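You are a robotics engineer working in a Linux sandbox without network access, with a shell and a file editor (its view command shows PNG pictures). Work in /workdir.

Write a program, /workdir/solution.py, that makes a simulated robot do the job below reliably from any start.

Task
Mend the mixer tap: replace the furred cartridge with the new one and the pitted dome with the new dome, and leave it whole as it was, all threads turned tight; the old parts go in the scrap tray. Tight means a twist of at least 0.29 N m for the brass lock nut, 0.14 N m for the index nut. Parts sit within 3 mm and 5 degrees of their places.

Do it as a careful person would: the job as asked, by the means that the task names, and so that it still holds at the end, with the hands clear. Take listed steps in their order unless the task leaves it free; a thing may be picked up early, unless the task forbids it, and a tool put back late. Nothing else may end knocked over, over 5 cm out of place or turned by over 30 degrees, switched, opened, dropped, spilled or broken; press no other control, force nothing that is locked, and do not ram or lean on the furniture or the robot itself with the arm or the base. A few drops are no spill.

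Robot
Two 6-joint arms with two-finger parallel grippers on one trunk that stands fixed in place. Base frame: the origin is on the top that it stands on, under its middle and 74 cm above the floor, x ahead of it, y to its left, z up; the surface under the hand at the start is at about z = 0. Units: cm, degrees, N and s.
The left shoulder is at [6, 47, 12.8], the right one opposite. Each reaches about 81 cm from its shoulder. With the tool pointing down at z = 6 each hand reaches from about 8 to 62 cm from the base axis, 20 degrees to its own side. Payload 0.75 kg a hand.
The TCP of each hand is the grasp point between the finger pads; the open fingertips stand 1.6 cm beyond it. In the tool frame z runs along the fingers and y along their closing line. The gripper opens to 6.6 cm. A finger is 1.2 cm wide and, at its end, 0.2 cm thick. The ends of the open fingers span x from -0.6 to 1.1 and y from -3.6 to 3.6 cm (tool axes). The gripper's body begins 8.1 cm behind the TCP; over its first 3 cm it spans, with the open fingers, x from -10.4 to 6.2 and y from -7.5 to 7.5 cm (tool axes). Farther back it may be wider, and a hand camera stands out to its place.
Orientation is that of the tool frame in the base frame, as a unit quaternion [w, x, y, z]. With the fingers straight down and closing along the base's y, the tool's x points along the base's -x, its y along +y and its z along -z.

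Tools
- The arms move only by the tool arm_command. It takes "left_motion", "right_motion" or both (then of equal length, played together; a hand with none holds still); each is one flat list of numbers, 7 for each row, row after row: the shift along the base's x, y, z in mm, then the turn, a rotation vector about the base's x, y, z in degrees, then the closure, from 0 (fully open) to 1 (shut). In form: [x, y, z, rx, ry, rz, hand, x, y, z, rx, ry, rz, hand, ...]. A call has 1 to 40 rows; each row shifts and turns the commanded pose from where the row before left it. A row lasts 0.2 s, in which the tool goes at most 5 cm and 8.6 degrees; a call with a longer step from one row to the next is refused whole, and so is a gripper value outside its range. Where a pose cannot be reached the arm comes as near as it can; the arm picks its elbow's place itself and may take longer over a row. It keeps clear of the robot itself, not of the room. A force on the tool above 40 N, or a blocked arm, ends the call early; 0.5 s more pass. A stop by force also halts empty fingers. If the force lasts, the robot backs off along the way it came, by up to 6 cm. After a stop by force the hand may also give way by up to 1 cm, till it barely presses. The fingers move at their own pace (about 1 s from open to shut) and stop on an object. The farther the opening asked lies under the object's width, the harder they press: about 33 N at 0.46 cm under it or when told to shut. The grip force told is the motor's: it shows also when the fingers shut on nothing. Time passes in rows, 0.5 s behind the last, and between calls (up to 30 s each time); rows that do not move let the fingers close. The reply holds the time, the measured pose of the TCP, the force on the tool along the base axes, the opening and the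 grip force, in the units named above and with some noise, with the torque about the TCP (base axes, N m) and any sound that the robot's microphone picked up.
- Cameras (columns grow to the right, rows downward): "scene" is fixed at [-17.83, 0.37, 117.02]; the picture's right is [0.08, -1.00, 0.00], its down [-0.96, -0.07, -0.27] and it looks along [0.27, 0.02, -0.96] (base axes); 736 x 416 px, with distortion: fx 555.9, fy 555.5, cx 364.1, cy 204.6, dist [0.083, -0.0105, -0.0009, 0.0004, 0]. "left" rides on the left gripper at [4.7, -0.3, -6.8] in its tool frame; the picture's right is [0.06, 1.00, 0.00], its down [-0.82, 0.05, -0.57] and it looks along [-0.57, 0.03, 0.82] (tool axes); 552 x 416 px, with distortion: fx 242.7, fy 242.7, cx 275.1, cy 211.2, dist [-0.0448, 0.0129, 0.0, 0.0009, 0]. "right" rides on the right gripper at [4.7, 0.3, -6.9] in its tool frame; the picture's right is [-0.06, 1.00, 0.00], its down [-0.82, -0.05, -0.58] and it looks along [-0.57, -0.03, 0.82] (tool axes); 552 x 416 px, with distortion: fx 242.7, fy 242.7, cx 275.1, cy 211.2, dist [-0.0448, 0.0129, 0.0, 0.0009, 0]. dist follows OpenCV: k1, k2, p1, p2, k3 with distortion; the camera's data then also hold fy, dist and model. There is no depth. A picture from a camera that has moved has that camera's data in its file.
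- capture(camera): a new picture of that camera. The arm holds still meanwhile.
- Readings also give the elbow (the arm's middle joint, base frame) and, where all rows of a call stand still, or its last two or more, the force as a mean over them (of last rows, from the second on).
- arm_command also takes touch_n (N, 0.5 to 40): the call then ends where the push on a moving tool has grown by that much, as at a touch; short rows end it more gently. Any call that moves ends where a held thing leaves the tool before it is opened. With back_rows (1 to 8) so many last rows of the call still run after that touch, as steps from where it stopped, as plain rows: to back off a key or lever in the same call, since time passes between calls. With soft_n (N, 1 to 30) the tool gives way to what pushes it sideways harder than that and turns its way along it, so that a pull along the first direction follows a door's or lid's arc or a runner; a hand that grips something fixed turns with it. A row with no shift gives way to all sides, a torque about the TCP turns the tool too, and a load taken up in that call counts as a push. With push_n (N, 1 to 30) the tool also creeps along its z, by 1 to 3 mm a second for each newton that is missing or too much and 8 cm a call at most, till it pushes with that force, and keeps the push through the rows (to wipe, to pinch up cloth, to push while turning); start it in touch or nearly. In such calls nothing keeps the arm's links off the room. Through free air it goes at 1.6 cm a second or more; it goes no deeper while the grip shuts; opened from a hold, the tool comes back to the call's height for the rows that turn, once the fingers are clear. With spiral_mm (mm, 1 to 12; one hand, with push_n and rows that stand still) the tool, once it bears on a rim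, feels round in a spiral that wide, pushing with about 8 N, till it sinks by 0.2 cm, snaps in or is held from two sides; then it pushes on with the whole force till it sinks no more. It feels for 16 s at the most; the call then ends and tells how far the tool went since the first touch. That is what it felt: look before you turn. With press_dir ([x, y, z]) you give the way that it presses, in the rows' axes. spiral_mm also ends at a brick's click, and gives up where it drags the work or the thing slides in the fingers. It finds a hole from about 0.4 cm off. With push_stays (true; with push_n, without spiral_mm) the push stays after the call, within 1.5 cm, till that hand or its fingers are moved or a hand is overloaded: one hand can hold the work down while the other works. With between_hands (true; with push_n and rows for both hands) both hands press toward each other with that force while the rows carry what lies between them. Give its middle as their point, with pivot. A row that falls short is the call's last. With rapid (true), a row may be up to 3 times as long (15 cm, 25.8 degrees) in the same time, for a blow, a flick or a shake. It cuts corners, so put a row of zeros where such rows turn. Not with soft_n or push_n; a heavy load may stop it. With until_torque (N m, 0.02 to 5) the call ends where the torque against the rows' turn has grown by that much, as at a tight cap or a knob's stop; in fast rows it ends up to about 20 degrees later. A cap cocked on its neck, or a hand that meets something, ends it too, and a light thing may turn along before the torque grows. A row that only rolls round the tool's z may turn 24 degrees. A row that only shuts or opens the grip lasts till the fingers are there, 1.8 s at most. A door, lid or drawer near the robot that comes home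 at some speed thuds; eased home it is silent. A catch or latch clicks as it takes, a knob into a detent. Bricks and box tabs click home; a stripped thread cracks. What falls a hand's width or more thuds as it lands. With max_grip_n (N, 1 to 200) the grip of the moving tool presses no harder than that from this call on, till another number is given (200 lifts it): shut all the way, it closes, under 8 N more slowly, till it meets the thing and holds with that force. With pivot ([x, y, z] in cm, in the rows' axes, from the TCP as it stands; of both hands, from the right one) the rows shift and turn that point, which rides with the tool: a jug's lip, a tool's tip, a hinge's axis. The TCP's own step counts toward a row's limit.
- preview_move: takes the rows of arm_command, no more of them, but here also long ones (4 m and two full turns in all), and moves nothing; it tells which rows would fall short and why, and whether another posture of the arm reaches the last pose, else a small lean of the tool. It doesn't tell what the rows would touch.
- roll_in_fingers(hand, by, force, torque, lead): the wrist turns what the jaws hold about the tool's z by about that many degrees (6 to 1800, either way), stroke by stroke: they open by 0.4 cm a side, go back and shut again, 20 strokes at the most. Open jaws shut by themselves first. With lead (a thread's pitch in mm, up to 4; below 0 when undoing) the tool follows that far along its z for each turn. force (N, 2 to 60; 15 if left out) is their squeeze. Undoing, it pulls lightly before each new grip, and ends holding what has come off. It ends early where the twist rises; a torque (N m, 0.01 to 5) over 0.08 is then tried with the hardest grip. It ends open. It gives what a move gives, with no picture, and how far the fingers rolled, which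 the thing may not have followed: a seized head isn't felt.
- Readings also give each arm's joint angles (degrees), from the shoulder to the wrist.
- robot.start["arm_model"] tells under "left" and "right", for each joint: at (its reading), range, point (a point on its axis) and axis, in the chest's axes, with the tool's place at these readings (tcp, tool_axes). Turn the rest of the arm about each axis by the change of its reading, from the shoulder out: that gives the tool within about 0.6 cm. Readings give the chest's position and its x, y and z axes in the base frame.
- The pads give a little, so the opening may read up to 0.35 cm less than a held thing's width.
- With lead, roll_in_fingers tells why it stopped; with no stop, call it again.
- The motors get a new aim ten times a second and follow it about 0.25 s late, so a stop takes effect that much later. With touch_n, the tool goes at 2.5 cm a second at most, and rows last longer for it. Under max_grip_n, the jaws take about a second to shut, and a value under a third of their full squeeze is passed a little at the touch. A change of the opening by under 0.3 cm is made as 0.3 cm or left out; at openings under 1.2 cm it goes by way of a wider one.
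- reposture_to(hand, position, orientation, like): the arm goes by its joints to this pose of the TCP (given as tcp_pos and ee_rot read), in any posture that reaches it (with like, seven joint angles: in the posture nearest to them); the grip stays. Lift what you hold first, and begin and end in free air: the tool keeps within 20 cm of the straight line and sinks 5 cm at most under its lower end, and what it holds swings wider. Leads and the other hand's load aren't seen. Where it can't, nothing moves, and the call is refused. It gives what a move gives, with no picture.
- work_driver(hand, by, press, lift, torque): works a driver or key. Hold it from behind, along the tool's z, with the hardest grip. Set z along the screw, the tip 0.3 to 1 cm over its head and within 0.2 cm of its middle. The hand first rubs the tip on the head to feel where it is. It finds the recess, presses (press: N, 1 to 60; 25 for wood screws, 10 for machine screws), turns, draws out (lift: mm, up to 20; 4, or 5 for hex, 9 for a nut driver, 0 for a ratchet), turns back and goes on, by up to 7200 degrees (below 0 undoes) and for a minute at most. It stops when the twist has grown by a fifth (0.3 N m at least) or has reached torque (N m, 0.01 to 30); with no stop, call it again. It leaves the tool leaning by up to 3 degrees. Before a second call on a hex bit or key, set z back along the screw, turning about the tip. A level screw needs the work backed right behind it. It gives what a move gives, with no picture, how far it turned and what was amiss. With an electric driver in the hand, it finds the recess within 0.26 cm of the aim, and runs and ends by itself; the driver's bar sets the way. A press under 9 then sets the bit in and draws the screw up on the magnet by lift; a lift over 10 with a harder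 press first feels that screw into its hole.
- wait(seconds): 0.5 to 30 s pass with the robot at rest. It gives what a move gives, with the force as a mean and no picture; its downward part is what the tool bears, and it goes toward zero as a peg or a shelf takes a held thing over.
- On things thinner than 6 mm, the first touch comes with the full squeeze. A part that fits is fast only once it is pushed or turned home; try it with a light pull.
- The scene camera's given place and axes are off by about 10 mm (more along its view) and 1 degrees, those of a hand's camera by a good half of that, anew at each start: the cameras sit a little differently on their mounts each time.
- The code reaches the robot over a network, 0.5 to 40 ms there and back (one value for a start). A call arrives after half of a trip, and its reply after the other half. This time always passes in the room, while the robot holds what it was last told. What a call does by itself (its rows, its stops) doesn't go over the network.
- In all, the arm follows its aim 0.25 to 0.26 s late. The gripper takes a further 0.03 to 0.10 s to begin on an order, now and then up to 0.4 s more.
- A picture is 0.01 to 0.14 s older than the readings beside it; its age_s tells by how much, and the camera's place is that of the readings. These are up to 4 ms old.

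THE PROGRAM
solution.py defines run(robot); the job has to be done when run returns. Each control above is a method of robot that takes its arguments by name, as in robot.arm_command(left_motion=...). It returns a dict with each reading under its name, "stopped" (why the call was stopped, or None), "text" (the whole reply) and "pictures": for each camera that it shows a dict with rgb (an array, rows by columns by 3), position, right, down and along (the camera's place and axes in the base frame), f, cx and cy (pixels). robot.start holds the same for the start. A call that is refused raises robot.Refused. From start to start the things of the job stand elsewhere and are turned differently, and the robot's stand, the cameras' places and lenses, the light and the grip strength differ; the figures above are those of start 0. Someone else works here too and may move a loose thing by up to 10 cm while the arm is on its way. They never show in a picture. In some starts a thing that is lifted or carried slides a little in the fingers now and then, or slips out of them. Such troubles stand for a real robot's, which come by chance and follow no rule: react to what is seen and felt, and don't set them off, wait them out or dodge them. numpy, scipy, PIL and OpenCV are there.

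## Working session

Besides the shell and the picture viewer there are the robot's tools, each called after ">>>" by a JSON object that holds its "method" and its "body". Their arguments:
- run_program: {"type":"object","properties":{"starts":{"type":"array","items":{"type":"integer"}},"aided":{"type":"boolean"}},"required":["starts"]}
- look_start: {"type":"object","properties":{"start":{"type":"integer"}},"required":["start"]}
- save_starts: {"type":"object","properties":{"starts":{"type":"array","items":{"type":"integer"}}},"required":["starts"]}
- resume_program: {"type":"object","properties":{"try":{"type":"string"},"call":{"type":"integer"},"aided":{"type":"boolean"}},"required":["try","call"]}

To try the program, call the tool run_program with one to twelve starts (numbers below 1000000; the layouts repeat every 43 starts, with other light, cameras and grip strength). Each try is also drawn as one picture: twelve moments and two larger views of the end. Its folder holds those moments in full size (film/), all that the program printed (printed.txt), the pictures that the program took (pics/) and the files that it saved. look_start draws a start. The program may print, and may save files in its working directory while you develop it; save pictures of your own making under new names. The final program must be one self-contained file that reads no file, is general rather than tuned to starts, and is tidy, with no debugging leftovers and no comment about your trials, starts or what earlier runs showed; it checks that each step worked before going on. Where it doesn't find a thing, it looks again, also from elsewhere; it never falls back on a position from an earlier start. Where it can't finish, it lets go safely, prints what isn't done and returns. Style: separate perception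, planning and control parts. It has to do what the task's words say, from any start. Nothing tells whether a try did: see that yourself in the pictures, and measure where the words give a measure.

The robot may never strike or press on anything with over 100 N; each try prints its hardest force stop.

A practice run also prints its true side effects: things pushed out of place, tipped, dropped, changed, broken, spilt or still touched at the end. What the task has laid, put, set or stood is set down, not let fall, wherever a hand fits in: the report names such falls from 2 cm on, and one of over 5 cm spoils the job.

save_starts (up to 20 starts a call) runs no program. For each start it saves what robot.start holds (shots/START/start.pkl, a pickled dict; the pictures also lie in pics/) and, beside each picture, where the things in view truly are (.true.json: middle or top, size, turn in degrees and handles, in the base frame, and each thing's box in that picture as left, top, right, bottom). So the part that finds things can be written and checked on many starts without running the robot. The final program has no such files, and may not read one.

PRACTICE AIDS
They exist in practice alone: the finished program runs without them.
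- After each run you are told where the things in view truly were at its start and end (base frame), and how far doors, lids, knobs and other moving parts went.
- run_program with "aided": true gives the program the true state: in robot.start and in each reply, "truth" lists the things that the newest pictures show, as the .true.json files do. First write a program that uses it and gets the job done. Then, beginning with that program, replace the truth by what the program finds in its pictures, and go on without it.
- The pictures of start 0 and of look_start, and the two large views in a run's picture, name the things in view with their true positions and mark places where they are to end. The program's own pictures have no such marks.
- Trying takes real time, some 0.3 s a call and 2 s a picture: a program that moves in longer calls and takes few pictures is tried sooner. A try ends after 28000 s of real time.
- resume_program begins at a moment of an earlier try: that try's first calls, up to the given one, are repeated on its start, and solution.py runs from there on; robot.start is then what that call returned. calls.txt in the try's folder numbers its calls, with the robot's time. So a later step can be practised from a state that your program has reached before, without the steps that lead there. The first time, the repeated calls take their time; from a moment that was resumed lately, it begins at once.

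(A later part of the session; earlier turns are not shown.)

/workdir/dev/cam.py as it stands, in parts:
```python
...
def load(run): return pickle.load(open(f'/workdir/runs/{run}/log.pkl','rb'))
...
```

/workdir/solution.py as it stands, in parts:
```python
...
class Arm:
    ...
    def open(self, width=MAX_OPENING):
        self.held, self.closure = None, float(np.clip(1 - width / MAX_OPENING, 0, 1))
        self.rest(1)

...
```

>>> {"method": "run_program", "body": {"starts": [447,448,449,450,451,452,454,455,456,457,458,485]}}

```text
start 447: the program ran to its end; ended at 2299 s after 1615 calls; force stops 0; side effects: none; picture: runs/079_start447/film.png
truly, at the start (base frame, cm): new cartridge middle [9.0, -14.7, 5.0], turned 160.0 degrees; new dome middle [39.2, 4.0, 2.2], turned -30.0 degrees; tap lever middle [22.3, 3.0, 19.0], turned -150.0 degrees; index nut middle [24.0, 0.0, 20.5], turned -150.0 degrees; pitted dome middle [24.0, 0.0, 15.1], turned -150.0 degrees; mixer scrap top [22.6, -31.4, 0.4], turned -107.0 degrees; scrap tray middle [22.6, -31.4, 1.3], turned -107.0 degrees; tap leaflet middle [54.7, 31.4, 13.3], turned -92.0 degrees; large float middle [5.0, -24.0, 1.3], turned -79.0 degrees
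truly, at the end (base frame, cm): new cartridge middle [24.0, 0.0, 15.6], turned 144.0 degrees; new dome middle [24.0, 0.1, 15.1], turned 0.0 degrees; tap lever middle [32.4, 18.4, 1.7], turned 80.0 degrees; index nut middle [35.9, -14.9, 0.8], turned -94.0 degrees; furred cartridge middle [20.4, -27.4, 5.4], turned -150.0 degrees; pitted dome middle [24.1, -33.8, 2.6], turned 166.0 degrees; mixer scrap top [22.6, -31.4, 0.4], turned -107.0 degrees; scrap tray middle [22.6, -31.4, 1.3], turned -107.0 degrees; tap leaflet middle [54.7, 31.4, 13.3], turned -92.0 degrees; easing oil cap middle [66.0, -58.0, 15.2], turned -103.0 degrees
The part left the fingers; trying again.
The lock nut is tightened to about 0.63 N m.
The hand can't bring the lever onto the tap; trying again.
The hand can't bring the lever onto the tap; trying again.
The part left the fingers; trying again.
The hand can't bring the lever onto the tap; trying again.
The hand can't bring the lever onto the tap; trying again.
The hand can't bring the lever onto the tap; trying again.
Stopped: the hand can't bring the lever onto the tap. Not done: fitting the lever, tightening the index nut, checking the scrap tray.

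start 448: the program ran to its end; ended at 1184 s after 1089 calls; force stops 0; side effects: none; picture: runs/079_start448/film.png
truly, at the start (base frame, cm): new cartridge middle [9.7, -7.3, 5.0], turned 177.0 degrees; new dome middle [18.0, -16.5, 2.2], turned 10.0 degrees; tap lever middle [22.3, -2.0, 19.0], turned -150.0 degrees; index nut middle [24.0, -5.0, 20.5], turned -150.0 degrees; pitted dome middle [24.0, -5.0, 15.1], turned -150.0 degrees; mixer scrap top [34.0, -30.9, 0.4], turned -67.0 degrees; scrap tray middle [34.0, -30.9, 1.3], turned -67.0 degrees; tap leaflet middle [54.0, 27.5, 13.3], turned -106.0 degrees
truly, at the end (base frame, cm): new dome middle [24.1, -4.9, 15.1], turned -139.0 degrees; tap lever middle [22.3, -2.0, 19.0], turned -150.0 degrees; index nut middle [24.0, -5.0, 20.5], turned -38.0 degrees; furred cartridge middle [35.7, -26.7, 5.4], turned -149.0 degrees; pitted dome middle [32.8, -33.7, 2.6], turned 121.0 degrees; mixer scrap top [34.0, -30.9, 0.4], turned -67.0 degrees; scrap tray middle [34.0, -30.9, 1.3], turned -67.0 degrees; tap leaflet middle [54.0, 27.5, 13.3], turned -106.0 degrees; easing oil cap middle [66.0, -63.0, 15.2], turned -103.0 degrees
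The lock nut is tightened to about 0.64 N m.
The index nut is tightened to about 0.29 N m.
The tap is mended.

start 449: the program ran to its end; ended at 1358 s after 1162 calls; force stops 0; side effects: none; picture: runs/079_start449/film.png
truly, at the start (base frame, cm): new cartridge middle [9.6, -11.4, 5.0], turned 46.0 degrees; new dome middle [14.4, -0.7, 2.2], turned 162.0 degrees; tap lever middle [22.3, 3.0, 19.0], turned -150.0 degrees; index nut middle [24.0, 0.0, 20.5], turned -150.0 degrees; pitted dome middle [24.0, 0.0, 15.1], turned -150.0 degrees; mixer scrap top [20.6, -29.3, 0.4], turned 29.0 degrees; tap leaflet middle [42.1, 39.7, 13.3], turned -76.0 degrees; scrap tray middle [20.6, -29.3, 1.3], turned 29.0 degrees; large float middle [5.0, -24.0, 1.3], turned -79.0 degrees
truly, at the end (base frame, cm): new dome middle [24.0, 0.0, 15.1], turned -138.0 degrees; tap lever middle [22.3, 3.0, 19.0], turned -150.0 degrees; index nut middle [24.0, 0.0, 20.5], turned -57.0 degrees; furred cartridge middle [21.8, -25.0, 5.4], turned -151.0 degrees; pitted dome middle [19.8, -32.4, 2.6], turned -150.0 degrees; mixer scrap top [20.6, -29.3, 0.4], turned 29.0 degrees; tap leaflet middle [42.1, 39.7, 13.3], turned -76.0 degrees; scrap tray middle [20.6, -29.3, 1.3], turned 29.0 degrees; easing oil cap middle [66.0, -58.0, 15.2], turned -103.0 degrees
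The lock nut is tightened to about 0.47 N m.
The index nut is tightened to about 0.23 N m.
The tap is mended.

start 450: the program ran to its end; ended at 1299 s after 1180 calls; force stops 0; side effects: none; picture: runs/079_start450/film.png
truly, at the start (base frame, cm): new cartridge middle [20.1, -18.5, 5.0], turned 63.0 degrees; new dome middle [18.0, 5.0, 2.2], turned 131.0 degrees; tap lever middle [27.3, -2.0, 19.0], turned -150.0 degrees; index nut middle [29.0, -5.0, 20.5], turned -150.0 degrees; pitted dome middle [29.0, -5.0, 15.1], turned -150.0 degrees; mixer scrap top [37.1, -32.2, 0.4], turned -85.0 degrees; scrap tray middle [37.1, -32.2, 1.3], turned -85.0 degrees; large float middle [10.0, -29.0, 1.3], turned -79.0 degrees
truly, at the end (base frame, cm): new dome middle [29.0, -5.1, 15.1], turned 179.0 degrees; tap lever middle [27.3, -2.1, 19.0], turned -149.0 degrees; index nut middle [29.0, -5.0, 20.5], turned -91.0 degrees; furred cartridge middle [33.7, -29.3, 5.4], turned -166.0 degrees; pitted dome middle [39.3, -34.1, 2.6], turned -166.0 degrees; mixer scrap top [37.1, -32.2, 0.4], turned -85.0 degrees; scrap tray middle [37.1, -32.2, 1.3], turned -85.0 degrees; large float middle [10.0, -29.0, 1.3], turned -79.0 degrees
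The lock nut is tightened to about 0.59 N m.
The index nut is tightened to about 0.30 N m.
The tap is mended.

start 451: the program ran to its end; ended at 1210 s after 1136 calls; force stops 0; side effects: none; picture: runs/079_start451/film.png
truly, at the start (base frame, cm): new cartridge middle [12.1, -9.5, 5.0], turned 47.0 degrees; new dome middle [40.0, -20.4, 2.2], turned 126.0 degrees; tap lever middle [22.3, -2.0, 19.0], turned -150.0 degrees; index nut middle [24.0, -5.0, 20.5], turned -150.0 degrees; pitted dome middle [24.0, -5.0, 15.1], turned -150.0 degrees; mixer scrap top [25.2, -36.2, 0.4], turned -107.0 degrees; scrap tray middle [25.2, -36.2, 1.3], turned -107.0 degrees; large float middle [5.0, -29.0, 1.3], turned -79.0 degrees; tap leaflet middle [52.3, 24.0, 13.3], turned -84.0 degrees
truly, at the end (base frame, cm): new dome middle [24.0, -5.0, 15.1], turned 141.0 degrees; tap lever middle [22.3, -2.0, 19.0], turned -151.0 degrees; index nut middle [24.0, -5.0, 20.5], turned -81.0 degrees; furred cartridge middle [23.1, -32.2, 5.4], turned -147.0 degrees; pitted dome middle [26.6, -38.8, 2.6], turned 168.0 degrees; mixer scrap top [25.2, -36.2, 0.4], turned -107.0 degrees; scrap tray middle [25.2, -36.2, 1.3], turned -107.0 degrees; tap leaflet middle [52.3, 24.0, 13.3], turned -84.0 degrees; easing oil cap middle [66.0, -63.0, 15.2], turned -103.0 degrees
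The lock nut is tightened to about 0.61 N m.
The index nut is tightened to about 0.31 N m.
The tap is mended.

start 452: the program ran to its end; ended at 1419 s after 1228 calls; force stops 0; side effects: none; picture: runs/079_start452/film.png
truly, at the start (base frame, cm): new cartridge middle [32.4, -8.4, 5.0], turned -62.0 degrees; new dome middle [13.4, -5.6, 2.2], turned -158.0 degrees; tap lever middle [22.3, 3.0, 19.0], turned -150.0 degrees; index nut middle [24.0, 0.0, 20.5], turned -150.0 degrees; pitted dome middle [24.0, 0.0, 15.1], turned -150.0 degrees; mixer scrap top [18.9, -21.9, 0.4], turned -103.0 degrees; scrap tray middle [18.9, -21.9, 1.3], turned -103.0 degrees; tap leaflet middle [46.0, 27.5, 13.3], turned -83.0 degrees; large float middle [5.0, -24.0, 1.3], turned -79.0 degrees
truly, at the end (base frame, cm): new dome middle [24.0, 0.0, 15.1], turned -69.0 degrees; tap lever middle [22.4, 3.0, 19.0], turned -151.0 degrees; index nut middle [24.0, 0.0, 20.5], turned -59.0 degrees; furred cartridge middle [16.4, -18.3, 5.4], turned -135.0 degrees; pitted dome middle [20.4, -24.5, 2.6], turned 166.0 degrees; mixer scrap top [18.9, -21.9, 0.4], turned -103.0 degrees; tap leaflet middle [46.0, 27.5, 13.3], turned -83.0 degrees; easing oil cap middle [66.0, -58.0, 15.2], turned -103.0 degrees
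The lock nut is tightened to about 0.60 N m.
The index nut is tightened to about 0.24 N m.
The tap is mended.

start 454: the program ran to its end; ended at 1172 s after 1071 calls; force stops 0; side effects: none; picture: runs/079_start454/film.png
truly, at the start (base frame, cm): new cartridge middle [18.1, -18.4, 5.0], turned 56.0 degrees; new dome middle [27.1, -14.1, 2.2], turned -56.0 degrees; tap lever middle [17.3, -2.0, 19.0], turned -150.0 degrees; index nut middle [19.0, -5.0, 20.5], turned -150.0 degrees; pitted dome middle [19.0, -5.0, 15.1], turned -150.0 degrees; mixer scrap top [31.9, -27.1, 0.4], turned -91.0 degrees; scrap tray middle [31.9, -27.1, 1.3], turned -91.0 degrees
truly, at the end (base frame, cm): new dome middle [19.0, -5.0, 15.1], turned 80.0 degrees; tap lever middle [17.2, -2.1, 19.0], turned -149.0 degrees; index nut middle [19.0, -5.0, 20.5], turned -66.0 degrees; furred cartridge middle [28.8, -23.9, 5.4], turned 179.0 degrees; pitted dome middle [34.0, -29.3, 2.6], turned 179.0 degrees; mixer scrap top [31.9, -27.1, 0.4], turned -91.0 degrees; scrap tray middle [31.9, -27.1, 1.3], turned -91.0 degrees; easing oil cap middle [61.0, -63.0, 15.2], turned -103.0 degrees; tap grease lid middle [59.0, -50.0, 4.2], turned -86.0 degrees; tap grease tub middle [59.0, -50.0, 2.4], turned -86.0 degrees
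The lock nut is tightened to about 0.62 N m.
The index nut is tightened to about 0.27 N m.
The tap is mended.

start 455: the program ran to its end; ended at 1211 s after 1114 calls; force stops 0; side effects: none; picture: runs/079_start455/film.png
truly, at the start (base frame, cm): new cartridge middle [11.3, -9.9, 5.0], turned -4.0 degrees; new dome middle [32.3, -18.5, 2.2], turned -163.0 degrees; tap lever middle [27.3, -2.0, 19.0], turned -150.0 degrees; index nut middle [29.0, -5.0, 20.5], turned -150.0 degrees; pitted dome middle [29.0, -5.0, 15.1], turned -150.0 degrees; mixer scrap top [28.7, -33.1, 0.4], turned -5.0 degrees; scrap tray middle [28.7, -33.1, 1.3], turned -5.0 degrees; large float middle [10.0, -29.0, 1.3], turned -79.0 degrees; tap leaflet middle [55.8, 25.7, 13.3], turned -91.0 degrees
truly, at the end (base frame, cm): new dome middle [29.0, -5.0, 15.1], turned -27.0 degrees; tap lever middle [27.3, -2.0, 19.0], turned -150.0 degrees; index nut middle [29.0, -5.0, 20.5], turned -93.0 degrees; furred cartridge middle [25.7, -29.7, 5.4], turned 149.0 degrees; pitted dome middle [30.7, -35.3, 2.6], turned -167.0 degrees; mixer scrap top [28.8, -33.1, 0.4], turned -5.0 degrees; scrap tray middle [28.8, -33.1, 1.3], turned -5.0 degrees; tap leaflet middle [55.8, 25.7, 13.3], turned -91.0 degrees; large float middle [10.0, -29.0, 1.3], turned -79.0 degrees
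The lock nut is tightened to about 0.57 N m.
The lever is not where it was; trying again.
The index nut is tightened to about 0.26 N m.
The tap is mended.

start 456: the program ran to its end; ended at 1196 s after 1111 calls; force stops 0; side effects: none; picture: runs/079_start456/film.png
truly, at the start (base frame, cm): new cartridge middle [9.0, 2.2, 5.0], turned -59.0 degrees; new dome middle [46.5, -3.9, 2.2], turned -150.0 degrees; tap lever middle [22.3, -2.0, 19.0], turned -150.0 degrees; index nut middle [24.0, -5.0, 20.5], turned -150.0 degrees; pitted dome middle [24.0, -5.0, 15.1], turned -150.0 degrees; mixer scrap top [21.0, -27.2, 0.4], turned -101.0 degrees; tap leaflet middle [40.4, 35.0, 13.3], turned -111.0 degrees; scrap tray middle [21.0, -27.2, 1.3], turned -101.0 degrees; large float middle [5.0, -29.0, 1.3], turned -79.0 degrees
truly, at the end (base frame, cm): new dome middle [24.0, -4.9, 15.1], turned -135.0 degrees; tap lever middle [22.3, -2.1, 19.0], turned -150.0 degrees; index nut middle [24.0, -5.0, 20.5], turned -84.0 degrees; furred cartridge middle [18.5, -23.6, 5.4], turned -91.0 degrees; pitted dome middle [22.6, -29.7, 2.6], turned 179.0 degrees; mixer scrap top [21.0, -27.2, 0.4], turned -101.0 degrees; tap leaflet middle [40.4, 35.0, 13.3], turned -111.0 degrees; scrap tray middle [21.0, -27.2, 1.3], turned -101.0 degrees; easing oil cap middle [66.0, -63.0, 15.2], turned -103.0 degrees
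The lock nut is tightened to about 0.49 N m.
The index nut is tightened to about 0.24 N m.
The tap is mended.

start 457: the program ran to its end; ended at 1252 s after 1149 calls; force stops 0; side effects: none; picture: runs/079_start457/film.png
truly, at the start (base frame, cm): new cartridge middle [9.4, -1.5, 5.0], turned -40.0 degrees; new dome middle [35.0, -2.3, 2.2], turned -8.0 degrees; tap lever middle [17.3, -2.0, 19.0], turned -150.0 degrees; index nut middle [19.0, -5.0, 20.5], turned -150.0 degrees; pitted dome middle [19.0, -5.0, 15.1], turned -150.0 degrees; mixer scrap top [21.9, -27.0, 0.4], turned -120.0 degrees; scrap tray middle [21.9, -27.0, 1.3], turned -120.0 degrees; tap leaflet middle [49.7, 26.3, 13.3], turned -91.0 degrees; large float middle [0.0, -29.0, 1.3], turned -79.0 degrees
truly, at the end (base frame, cm): new dome middle [19.0, -4.9, 15.1], turned 67.0 degrees; tap lever middle [17.3, -2.0, 19.0], turned -150.0 degrees; index nut middle [19.0, -5.0, 20.5], turned -78.0 degrees; furred cartridge middle [20.7, -22.9, 5.4], turned -161.0 degrees; pitted dome middle [22.8, -30.0, 2.6], turned -115.0 degrees; mixer scrap top [21.9, -27.0, 0.4], turned -120.0 degrees; tap leaflet middle [49.7, 26.3, 13.3], turned -91.0 degrees; easing oil cap middle [61.0, -63.0, 15.2], turned -103.0 degrees; scrap tray middle [21.9, -27.0, 1.3], turned -120.0 degrees; tap grease lid middle [59.0, -50.0, 4.2], turned -86.0 degrees; tap grease tub middle [59.0, -50.0, 2.4], turned -86.0 degrees
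The lock nut is not where it was; trying again.
The lock nut is tightened to about 0.49 N m.
The index nut is tightened to about 0.30 N m.
The tap is mended.

start 458: the program ran to its end; ended at 1363 s after 1164 calls; force stops 0; side effects: none; picture: runs/079_start458/film.png
truly, at the start (base frame, cm): new cartridge middle [10.8, 5.9, 5.0], turned -105.0 degrees; new dome middle [13.1, -10.2, 2.2], turned -142.0 degrees; tap lever middle [22.3, 3.0, 19.0], turned -150.0 degrees; index nut middle [24.0, 0.0, 20.5], turned -150.0 degrees; pitted dome middle [24.0, 0.0, 15.1], turned -150.0 degrees; mixer scrap top [36.7, -24.3, 0.4], turned -64.0 degrees; tap leaflet middle [46.2, 30.4, 13.3], turned -82.0 degrees; scrap tray middle [36.7, -24.3, 1.3], turned -64.0 degrees; large float middle [5.0, -24.0, 1.3], turned -79.0 degrees
truly, at the end (base frame, cm): new dome middle [24.0, 0.0, 15.1], turned -68.0 degrees; tap lever middle [22.3, 3.0, 19.0], turned -150.0 degrees; index nut middle [24.0, 0.0, 20.5], turned -66.0 degrees; furred cartridge middle [32.4, -23.0, 5.4], turned 168.0 degrees; pitted dome middle [39.3, -25.5, 2.6], turned -150.0 degrees; mixer scrap top [36.7, -24.3, 0.4], turned -64.0 degrees; tap leaflet middle [46.2, 30.4, 13.3], turned -82.0 degrees; scrap tray middle [36.7, -24.3, 1.3], turned -64.0 degrees; easing oil cap middle [66.0, -58.0, 15.2], turned -103.0 degrees
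The part left the fingers; trying again.
The lock nut is tightened to about 0.64 N m.
The index nut is tightened to about 0.32 N m.
The tap is mended.

start 485: the program ran to its end; ended at 1679 s after 1387 calls; force stops 0; side effects: none; picture: runs/079_start485/film.png
truly, at the start (base frame, cm): new cartridge middle [19.9, -21.7, 5.0], turned -28.0 degrees; new dome middle [41.1, -22.1, 2.2], turned 114.0 degrees; tap lever middle [27.3, -2.0, 19.0], turned -150.0 degrees; index nut middle [29.0, -5.0, 20.5], turned -150.0 degrees; pitted dome middle [29.0, -5.0, 15.1], turned -150.0 degrees; mixer scrap top [24.1, -38.1, 0.4], turned -68.0 degrees; scrap tray middle [24.1, -38.1, 1.3], turned -68.0 degrees; large float middle [10.0, -29.0, 1.3], turned -79.0 degrees; tap leaflet middle [50.6, 15.5, 13.3], turned -88.0 degrees
truly, at the end (base frame, cm): new dome middle [29.0, -5.0, 15.1], turned 143.0 degrees; tap lever middle [27.3, -2.0, 19.0], turned -150.0 degrees; index nut middle [29.0, -5.0, 20.5], turned -64.0 degrees; furred cartridge middle [25.8, -34.0, 5.4], turned -180.0 degrees; pitted dome middle [22.8, -41.0, 2.6], turned -152.0 degrees; mixer scrap top [24.1, -38.1, 0.4], turned -68.0 degrees; scrap tray middle [24.1, -38.1, 1.3], turned -68.0 degrees; large float middle [10.0, -29.0, 1.3], turned -79.0 degrees; tap leaflet middle [50.6, 15.5, 13.3], turned -88.0 degrees
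The part left the fingers; trying again.
The lock nut is tightened to about 0.62 N m.
The part left the fingers; trying again.
The index nut is tightened to about 0.24 N m.
The tap is mended.
```

View /workdir/runs/079_start447/film.png

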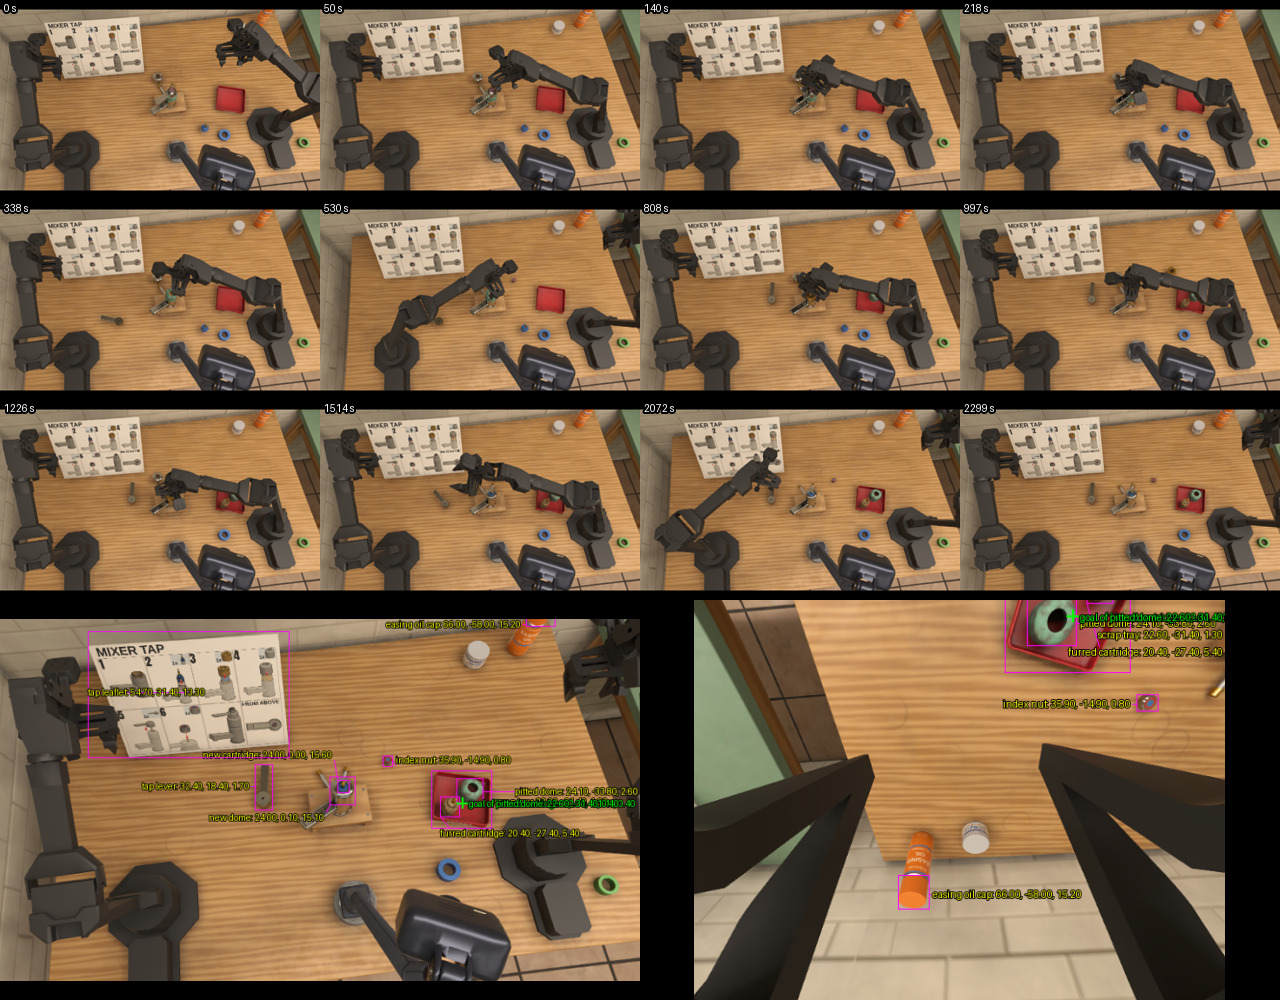

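```bash
cd /workdir; cmp solution.py solution_v4.py && echo same; python3 - <<'E'
import glob,json,os,re
fs=sorted(glob.glob('runs/079_start447/pics/*.json'),key=lambda f:int(os.path.basename(f).split('_')[0]))
print(len(fs)); print(list(json.load(open(fs[5])).keys()))
out=[]
for f in fs:
    n=int(os.path.basename(f).split('_')[0])
    if 230<n<380 or 880<n<1250:
        j=json.load(open(f)); out.append('%s%s'%(os.path.basename(f)[:-5].replace('_right','R').replace('_left','L'),[round(v) for v in j['position']]))
print(' '.join(out))
E
```

```text
same
208
['position', 'right', 'down', 'along', 'f', 'cx', 'cy', 'fy', 'dist', 'model', 'age_s']
236R[33, -18, 13] 243R[26, -4, 29] 275R[26, -4, 32] 279R[27, -3, 34] 283R[19, 0, 33] 288R[21, -7, 31] 291R[29, -5, 31] 294R[16, 1, 31] 299R[13, -11, 15] 305R[34, -10, 29] 309R[18, 0, 29] 314R[6, -7, 31] 317R[13, -2, 31] 320R[-1, -2, 31] 324R[20, -24, 31] 328R[29, -24, 31] 331R[17, -16, 31] 335R[-1, -10, 14] 341R[6, -17, 20] 346R[18, -10, 18] 351R[21, -7, 31] 354R[29, -5, 31] 358R[12, -3, 16] 367L[29, 36, 42] 371L[16, 20, 35] 375L[19, 13, 35] 378L[18, 6, 36] 1028R[28, 0, 26] 1033R[32, -6, 30] 1038R[34, -1, 10] 1052R[34, -1, 10] 1059R[22, -7, 29] 1085R[22, -7, 23] 1092L[24, 24, 31] 1097L[24, 22, 11] 1114L[23, 22, 12] 1120L[35, 32, 31] 1124L[24, 22, 11] 1140L[23, 22, 12] 1145L[24, 24, 31] 1150L[24, 22, 11] 1165L[23, 22, 12] 1178R[22, 1, 29] 1181R[33, -3, 27] 1185R[20, 8, 26] 1189R[9, 3, 29] 1193R[24, -8, 30] 1197R[36, -6, 30] 1201R[18, 2, 30] 1205R[23, 8, 18] 1211R[37, 1, 11] 1216R[22, 1, 29] 1220R[23, 9, 17] 1229L[24, 24, 31] 1232L[22, 16, 31] 1235L[32, 25, 31] 1239L[36, 29, 13] 1244L[24, 29, 13] 1249L[26, 17, 13]
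```

```bash
cd /workdir; ls; ls runs | tail -15; cat runs/079_start447/printed.txt; wc -l solution.py; cmp solution.py solution_v4.py && echo same
```

```text
__pycache__
dev
dev_bak33
dev_bak38
dev_bak40
dev_bak43
dev_bak46
dev_bak48
dev_bak50
dev_bak56
dev_bak70
pics
runs
shots
solution.py
solution_v1.py
solution_v2.py
solution_v3.py
solution_v4.py
start0
view
078_start441
078_start442
078_start445
079_start447
079_start448
079_start449
079_start450
079_start451
079_start452
079_start454
079_start455
079_start456
079_start457
079_start458
079_start485
The part left the fingers; trying again.
The lock nut is tightened to about 0.63 N m.
The hand can't bring the lever onto the tap; trying again.
The hand can't bring the lever onto the tap; trying again.
The part left the fingers; trying again.
The hand can't bring the lever onto the tap; trying again.
The hand can't bring the lever onto the tap; trying again.
The hand can't bring the lever onto the tap; trying again.
Stopped: the hand can't bring the lever onto the tap. Not done: fitting the lever, tightening the index nut, checking the scrap tray.
2413 solution.py
same
```

```bash
cd /workdir/dev; cat p5_job.py
```

```text
# ======================================================================================
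# The job
# ======================================================================================


class Job:
    TRIES = 7

    def __init__(self, robot):
        self.robot, self.bench = robot, Bench()
        self.right, self.left = Hand(robot, "right", self.bench), Hand(robot, "left", self.bench)
        self.hand = self.right

    @property
    def other_hand(self):
        return self.left if self.hand is self.right else self.right

    def steps(self):
        return [("finding the tap", self.survey),
                ("taking off the index nut", lambda: self.remove(INDEX_NUT)),
                ("taking off the lever", lambda: self.remove(LEVER)),
                ("scrapping the pitted dome", lambda: self.discard(OLD_DOME)),
                ("taking off the lock nut", lambda: self.remove(LOCK_NUT)),
                ("scrapping the furred cartridge", lambda: self.discard(OLD_CARTRIDGE)),
                ("fitting the new cartridge", lambda: self.install(NEW_CARTRIDGE)),
                ("tightening the lock nut", lambda: self.install(LOCK_NUT)),
                ("fitting the new dome", lambda: self.install(NEW_DOME)),
                ("fitting the lever", lambda: self.install(LEVER)),
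                ("tightening the index nut", lambda: self.install(INDEX_NUT)),
                ("checking the scrap tray", self.check_scrap)]

    # --- finding things ---

    def survey(self):
        bench, hand = self.bench, self.right
        if abs(self.left.pose.p[1]) < 38:
            self.left.retreat()
        hand.wake()
        views = []
        for pose in survey_poses(hand.model):
            hand.glide(pose)
            views.append(hand.look())
        middle = standing((28, 0, OLD_DOME.seat))
        domes = [seen for view in views for seen in find(view, OLD_DOME.shape, middle, 24.0, 3.0, count=3)]
        for dome in sorted(domes, key=lambda seen: -seen.score)[:4]:
            close_views = hand.calibrate(standing(at_height(dome.pose.p, 0)), 20.0, INDEX_NUT.shape, INDEX_NUT.seat)
            if close_views:
                break
        else:
            raise Trouble("the tap is not to be seen")
        views += close_views
        self.square_up(views)
        bench.tap = hand.calibration.tap_pose()
        lever = spin(close_views, LEVER.shape, standing(at_height(hand.tap, LEVER.seat)))
        lever = refine(close_views, LEVER.shape, lever, lever, [0.05, 0.05, 0.1, 0, 0, 5])
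        bench.lever_heading = heading(lever.R[:, 0])
        for view in views:
            bench.note(view)
        bench.tray = find_tray(views, hand.chain.shoulder + [20, 17, 0], 32.0)
        for part in (NEW_CARTRIDGE, NEW_DOME):
            place = most_seen([self.candidates(view, part) for view in views])
            if place:
                bench.loose[part] = place
        bench.find_easel()
        for part in (NEW_CARTRIDGE, NEW_DOME):
            if part not in bench.loose:
                self.locate(part)

    def square_up(self, views):
        """Turn the calibrated frame so that the foot of the robot's mast lies where it belongs."""
        hand = self.right
        for view in views:
            view.camera = hand.model.camera(view.joints)
        feet = [seen.pose.p for view in views for seen in find(view, MAST_FOOT, standing(MAST_PLACE), 4.0, 0.2, count=1)
                if seen.score > 0.2]
        if feet:
            foot = np.median(feet, 0)
            hand.calibration.swing(heading(MAST_PLACE - hand.chain.shoulder) - heading(foot - hand.chain.shoulder))
        for view in views:
            view.camera = hand.model.camera(view.joints)

    def candidates(self, view, part, near=None, reach=45.0):
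        """Sightings of a loose part that don't coincide with anything else that is known."""
        others = cKDTree(self.bench.things(without=part)[:, :2])
        near = standing(self.bench.ground(self.bench.tap.p + [0, -15, 0] if near is None else near))
        return [seen for seen in find(view, part.shape, near, reach, 0.2)
                if seen.score > Hand.SURE and others.query(seen.pose.p[:2])[0] > 0.5 * part.shape.radius]

    def wider_views(self):
        hand = self.hand
        for pose in survey_poses(hand.model):
            hand.go(pose)
            yield hand.look()
        for turned, side in itertools.product((0, 70, -70), range(0, 360, 90)):
            yield hand.look_at(self.bench.tap.p + level(side + 45) * 13, turned)
        picture = self.robot.capture(camera="scene")["pictures"]["scene"]
        yield View(picture["rgb"], Lens(picture), given_pose(picture))

    def confirm(self, part, near, reach):
        for turned in (0, 70, -70):
            view = self.hand.look_at(near, turned)
            for seen in self.candidates(view, part, near, reach) if view else ():
                return seen.pose
        return None

    def seek_standing(self, part, last):
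        """The pose of a part that stands near `last` or anywhere else; or None."""
        place = self.confirm(part, last.p, 14.0) if last else None
        for view in filter(None, self.wider_views()) if place is None else ():
            for seen in self.candidates(view, part)[:2]:
                place = self.confirm(part, seen.pose.p, 4.0)
                if place:
                    return place
        return place

    def covered_spots(self, part, last):
        """Spots that used to be vacant and are not now: first those around `last`, then farther out."""
        bench, tried = self.bench, []
        near = bench.ground(middle_of(part, last) if last else bench.tap.p)
        for middle in [near] + [near + level(side) * 18 for side in range(0, 360, 90)]:
            views, vacant = self.hand.look_round(middle, (0, 70, -70)), bench.vacant(part, middle)
            spots = find_covered(views, vacant, part.shape) if views and len(vacant) else []
            for spot in sorted(map(bench.ground, spots), key=lambda spot: np.linalg.norm(spot - near))[:4]:
                if all(np.linalg.norm(spot - other) > 1.5 for other in tried):
                    tried.append(spot)
                    yield spot
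        place = self.seek_standing(part, last)
        if place:
            yield bench.ground(place.p)

    def seek_fallen(self, part, last):
        """The pose of a part that may have come to rest any way up, from close views; or None."""
        for spot in self.covered_spots(part, last):
            views = self.hand.look_round(spot, (-100, 0, 100), part.shape.height + 6.0)
            place = find_fallen(views, part.shape, spot) if len(views) > 1 else None
            if place and self.bench.room_for(part, middle_of(part, place)) > 0.9:
                return place
        return None

    def locate(self, part):
        """Where the loose part is now; what one hand doesn't see, the other one looks for."""
        last = self.bench.loose.get(part)
        ways = [self.seek_fallen] if part in self.bench.fallen else [self.seek_standing, self.seek_fallen]
        searches = list(itertools.product((self.hand, self.other_hand), ways))
        if last is None:  # a part that hasn't been seen yet is more likely hidden than fallen
            searches.sort(key=lambda search: ways.index(search[1]))
        for hand, seek in searches:
            self.use(hand)
            place = seek(part, last)
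            if place:
                self.bench.loose[part] = place
                return place
        raise Trouble(f"the {part.name} is not to be seen")

    def locate_tray(self):
        """Find the tray anew; what stands in it has moved with it."""
        bench, last = self.bench, self.bench.tray
        inside = [part for part, pose in bench.loose.items() if bench.in_tray(pose.p)]
        views = self.hand.look_round(last.p, (30, -30)) if last else []
        tray = find_tray(views, last.p, 20.0) if views else None
        wider = filter(None, self.wider_views())
        while tray is None:
            views.append(next(wider, None))
            if views[-1] is None:
                raise Trouble("the scrap tray is not to be seen")
            tray = find_tray(views, self.right.chain.shoulder + [20, 17, 0], 36.0)
        bench.tray = tray
        for part in inside:
            bench.loose[part] = bench.loose[part].shifted(tray.p - last.p)

    # --- moving parts ---

    def use(self, hand):
        """Work with this hand from now on, the other one out of its way."""
        if hand is not self.hand:
            self.hand.retreat()
            self.hand = hand
        if not hand.calibrated:
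            hand.wake()
            top = self.bench.mounted[-1] if self.bench.mounted else None
            if not hand.calibrate(self.bench.tap, 0.3, top.shape if top else TAP_BODY, top.seat if top else 0.0):
                raise Trouble(f"the {hand.side} hand doesn't find the tap")
            hand.calibration.agree_with(self.bench.tap)

    def plan_pick(self, hand, part, place):
        """The best grasp of a loose part with which this hand can also bring it to the tap."""
        outward = heading(self.bench.tap.p - hand.chain.shoulder)
        margin = level(outward) * (2.5 if hand is self.left else 0.0)
        at_tap = at_height(self.bench.tap.p + margin, self.bench.top + part.grip)
        pitches = [pitch for pitch in (0, 10, -10, 20, -20, 30, -30, 40)
                   if hand.model.joints_for(hand_pose(at_tap, outward + (150 if pitch < 0 else 0), pitch)) is not None]
        yaws = np.arange(0, 360, 15)
        if part is LEVER:
            yaws = heading(place.R[:, 0]) + np.array([0, 25, -25, 155, -155])
        poses = [hand_pose(place.p + UP * part.grip, yaw, pitch) for yaw in yaws for pitch in pitches]
        return choose_grasp(hand.model, self.bench.obstacles(part), poses, part.opening, self.bench.top + 1.0)

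    def tip_up(self, part, place):
        """Give the fallen part a quarter turn, or move it to where that can be done; returns False if it can't."""
        hand, obstacles = self.hand, self.bench.obstacles(part)
        grasps = tipping_grasps(hand.model, obstacles, part, place)
        if grasps and part is LEVER:
            hand.turn_over(place, *grasps)
            return True
        grasp = (grasps[0] if grasps else fallen_grasp(hand.model, obstacles, part, place, MOVING)
                 or end_grasp(hand.model, obstacles, part, place))
        if grasp:
            hand.grip(part, place, grasp)
            hand.carry(part)
            self.park()
        return grasp is not None

    def stand_up(self, part):
        """Find the loose part and, if it has fallen over, stand it up; returns its pose."""
        for _ in range(self.TRIES):
            place = self.locate(part)
            if not leans(place):
                return place
            if not self.tip_up(part, place):
                if self.hand is self.left or np.linalg.norm(place.p - self.left.chain.shoulder) > 58:
                    break
                self.use(self.left)
        raise Cramped(f"the {part.name} has fallen over and can't be stood up")

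    def hand_for(self, part, place):
        """The hand that is to take a standing part: the right one, unless the left has much more room."""
        right = self.plan_pick(self.right, part, place)
        left = None if right and right.room > 1.0 else self.plan_pick(self.left, part, place)
        return self.left if left and (right is None or left.room > right.room + 0.7) else self.right

    def pick(self, part):
        """Find the loose part and take it."""
        self.use(self.right if part in self.bench.fallen else self.hand_for(part, self.bench.loose[part]))
        place = self.stand_up(part)
        hand = self.hand_for(part, place)
        if hand is not self.hand:
            self.use(hand)
            place = self.stand_up(part)
        grasp = self.plan_pick(self.hand, part, place)
        if grasp is None or grasp.room < 0:
            raise Cramped(f"the fingers can't get at the {part.name}")
        self.hand.grip(part, place, grasp.pose)
        self.hand.carry(part)

    def detach(self, part):
        """Take the topmost part off the tap; returns False if it isn't there."""
        self.use(self.right)
        hand = self.hand
        yaw = hand.outward
        if part in THREADS:
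            yaw = hand.stroke_yaw(-1)
        elif part is LEVER:
            yaw = self.bench.lever_heading + (180 if abs(wrap(self.bench.lever_heading - yaw)) > 150 else 0)
        place = hand.grip_on_tap(part, yaw)
        if place is None:
            self.bench.take_off(part)
            self.bench.lose(part, hand.tap)
            return False
        if part in THREADS and not leans(place):
            hand.unscrew(part)
        elif not hand.rises(max(1.5, TAP_BODY.height + 0.3 - hand.foot[2]), 10.0 if part in THREADS else 30.0):
            raise Trouble(f"the {part.name} doesn't come off")
        hand.carry(part)
        return True

    def fetch(self, part):
        """Take the part off the tap or from where it lies; parts that leave the hand no room there are moved away."""
        if part in self.bench.mounted and self.detach(part):
            return
        try:
            self.pick(part)
        except Cramped:
            for other in self.bench.neighbours(part):
                with suppress(Cramped):
                    self.persist(other, self.pick, self.park)
            self.pick(part)

    def plan_put(self, spot, turned=None, least_room=-np.inf, rise=3.5):
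        """The roomiest pose of the held part on `spot`, with this heading if one is given; or None.

        A part that can't be brought upright yet is laid so that it can be tipped up next."""
        hand, part, obstacles = self.hand, self.hand.part, self.bench.obstacles()
        places = resting_poses(part, hand.hold, spot, range(0, 360, 15) if turned is None else [turned])
        poses = [hand.placing(place) for place in places
                 if place.R[2, 2] > 0.5 or tipping_grasps(hand.model, obstacles, part, place)]
        grasp = choose_grasp(hand.model, obstacles, poses, min(MAX_OPENING, part.width + 1.2), rise)
        return grasp.pose @ hand.hold if grasp and grasp.room > least_room else None

    def park(self):
        """Set the held part down on a bare spot."""
        hand, part, unfit = self.hand, self.hand.part, []
        for _ in range(2 * self.TRIES):
            for spot in self.bench.parking_spots(part, hand.chain.shoulder, unfit):
                place = self.plan_put(spot.p, heading(spot.R[:, 0]) if part is LEVER else None, least_room=0.3)
                view = hand.look_at(spot.p) if place else None
                if view and spot_is_bare(view, part.shape, spot):
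                    hand.set_down(place)
                    return
                unfit.append(spot.p)
        raise Trouble(f"there is no room to put the {part.name} down")

    def scrap(self):
        """Set the held part down in the scrap tray."""
        bench, part = self.bench, self.hand.part
        self.locate_tray()
        place = self.plan_put(bench.tray_spot(part))
        if place is None:
            raise Trouble(f"the hand can't bring the {part.name} into the tray")
        self.hand.set_down(place)
        if not bench.in_tray(bench.loose[part].p, 0.7 * part.shape.radius):
            raise Trouble(f"the {part.name} is not in the tray")

    def scrapped(self, part):
        """Whether the part is seen in the scrap tray."""
        if part in self.bench.mounted:
            return False
        self.use(self.right)
        self.locate_tray()
        return self.bench.in_tray(middle_of(part, self.locate(part)))

    def mount(self, part):
        """Bring the held part onto the tap and make it fast."""
        hand, bench = self.hand, self.bench
        self.right.heard, self.left.heard = [], []
        place = self.plan_put(at_height(hand.tap, part.seat), bench.lever_heading if part is LEVER else None,
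                              rise=FITTINGS[part].entry + 0.2 - part.seat)
        if place is None or leans(place):
            raise Trouble(f"the hand can't bring the {part.name} onto the tap")
        hand.lower_onto_tap(place.R)
        bench.put_on(part, hand.foot[2])
        hand.release(part.opening)
        if part in THREADS:
            self.tighten(part)
        seated = self.sits(part)
        if part in PUSHES and not seated:
            self.use(self.right)
            self.hand.push_home(part)
            seated = self.sits(part)
        if not seated:
            raise Trouble(f"the {part.name} doesn't sit in its place")

    def tighten(self, part):
        """Grip the nut that rests on its thread squarely, and screw it on."""
        self.hand.rise_from(part)
        self.use(self.right)
        place = self.hand.grip_on_tap(part, self.hand.stroke_yaw(1))
        if place is None or leans(place) or place.p[2] > FITTINGS[part].deep + 0.3:
            raise Trouble(f"the {part.name} doesn't rest on its thread")
        twist = self.hand.screw_on(part)
        self.bench.proud = 0.0
        print(f"The {part.name} is tightened to about {twist:.2f} N m.")

    def sits(self, part):
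        """Whether the part that has just been fitted is seen in its place; the lever must have snapped in, too."""
        hand, bench = self.hand, self.bench
        hand.rise_from(part)
        seen = hand.see_on_tap(part)
        if seen is None or leans(seen):
            raise Trouble(f"the {part.name} doesn't stand upright on the tap")
        rise = seen.p[2] - part.seat
        bench.proud = rise if rise > 0.28 else 0.0
        if part is LEVER and abs(wrap(heading(seen.R[:, 0]) - bench.lever_heading)) > 3.0:
            raise Trouble("the lever doesn't point the way it did")
        return not bench.proud and (part is not LEVER or "snap" in hand.heard)

    # --- steps, each tried again after a mishap ---

    def remove(self, part):
        self.persist(part, self.fetch, self.park)

    def discard(self, part):
        self.persist(part, self.fetch, self.scrap, done=self.scrapped)

    def install(self, part):
        self.persist(part, self.fetch, lambda: self.mount(part))

    def check_scrap(self):
        for part in (OLD_DOME, OLD_CARTRIDGE):
            self.discard(part)

    def persist(self, part, take, finish, done=None):
        """Unless it is `done` with, `take` the part from wherever it is and `finish` with it."""
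        for attempt in range(1, self.TRIES + 1):
            try:
                if attempt > 1:
                    self.free_hand()
                if attempt > 2 and part in self.bench.loose:
                    self.bench.fallen.add(part)
                if not (done and done(part)):
                    take(part)
                    finish()
                return
            except Trouble as trouble:
                self.note_loss(part)
                if attempt == self.TRIES:
                    raise
                print(f"{str(trouble).capitalize()}; trying again.")

    def note_loss(self, part):
        """A part that has left the fingers is sought below them: on the tap, if that is there."""
        hand, bench = self.hand, self.bench
        if hand.part and not hand.held:
            if np.linalg.norm((hand.foot - hand.tap)[:2]) < 3:
                bench.put_on(hand.part, hand.foot[2])
            else:
                bench.lose(hand.part, hand.foot)
            hand.part = None
        if part in bench.mounted:
            bench.proud = Bench.MOST_PROUD

    def free_hand(self):
        """Put down what the hand holds, or let go of what it grips, and rise."""
        hand = self.hand
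        if hand.part:
            self.park()
        else:
            hand.let_go()
        above = Pose(at_height(hand.pose.p, max(hand.pose.p[2], hand.carry_height)), hand.pose.R)
        hand.go(hand.model.reaching(above) or above)

    def stand_clear(self):
        for move in (self.free_hand, self.hand.let_go, self.hand.retreat):
            try:
                move()
            except Trouble as trouble:
                print(f"In bringing the hand clear: {trouble}.")


def run(robot):
    job = Job(robot)
    steps = job.steps()
    try:
        while steps:
            steps[0][1]()
            steps.pop(0)
    except Exception as trouble:  # whatever it is, the hand must still let go safely
        print(f"Stopped: {trouble}. Not done: {', '.join(name for name, _ in steps)}.")
    job.stand_clear()
    if not steps:
        print("The tap is mended.")
```

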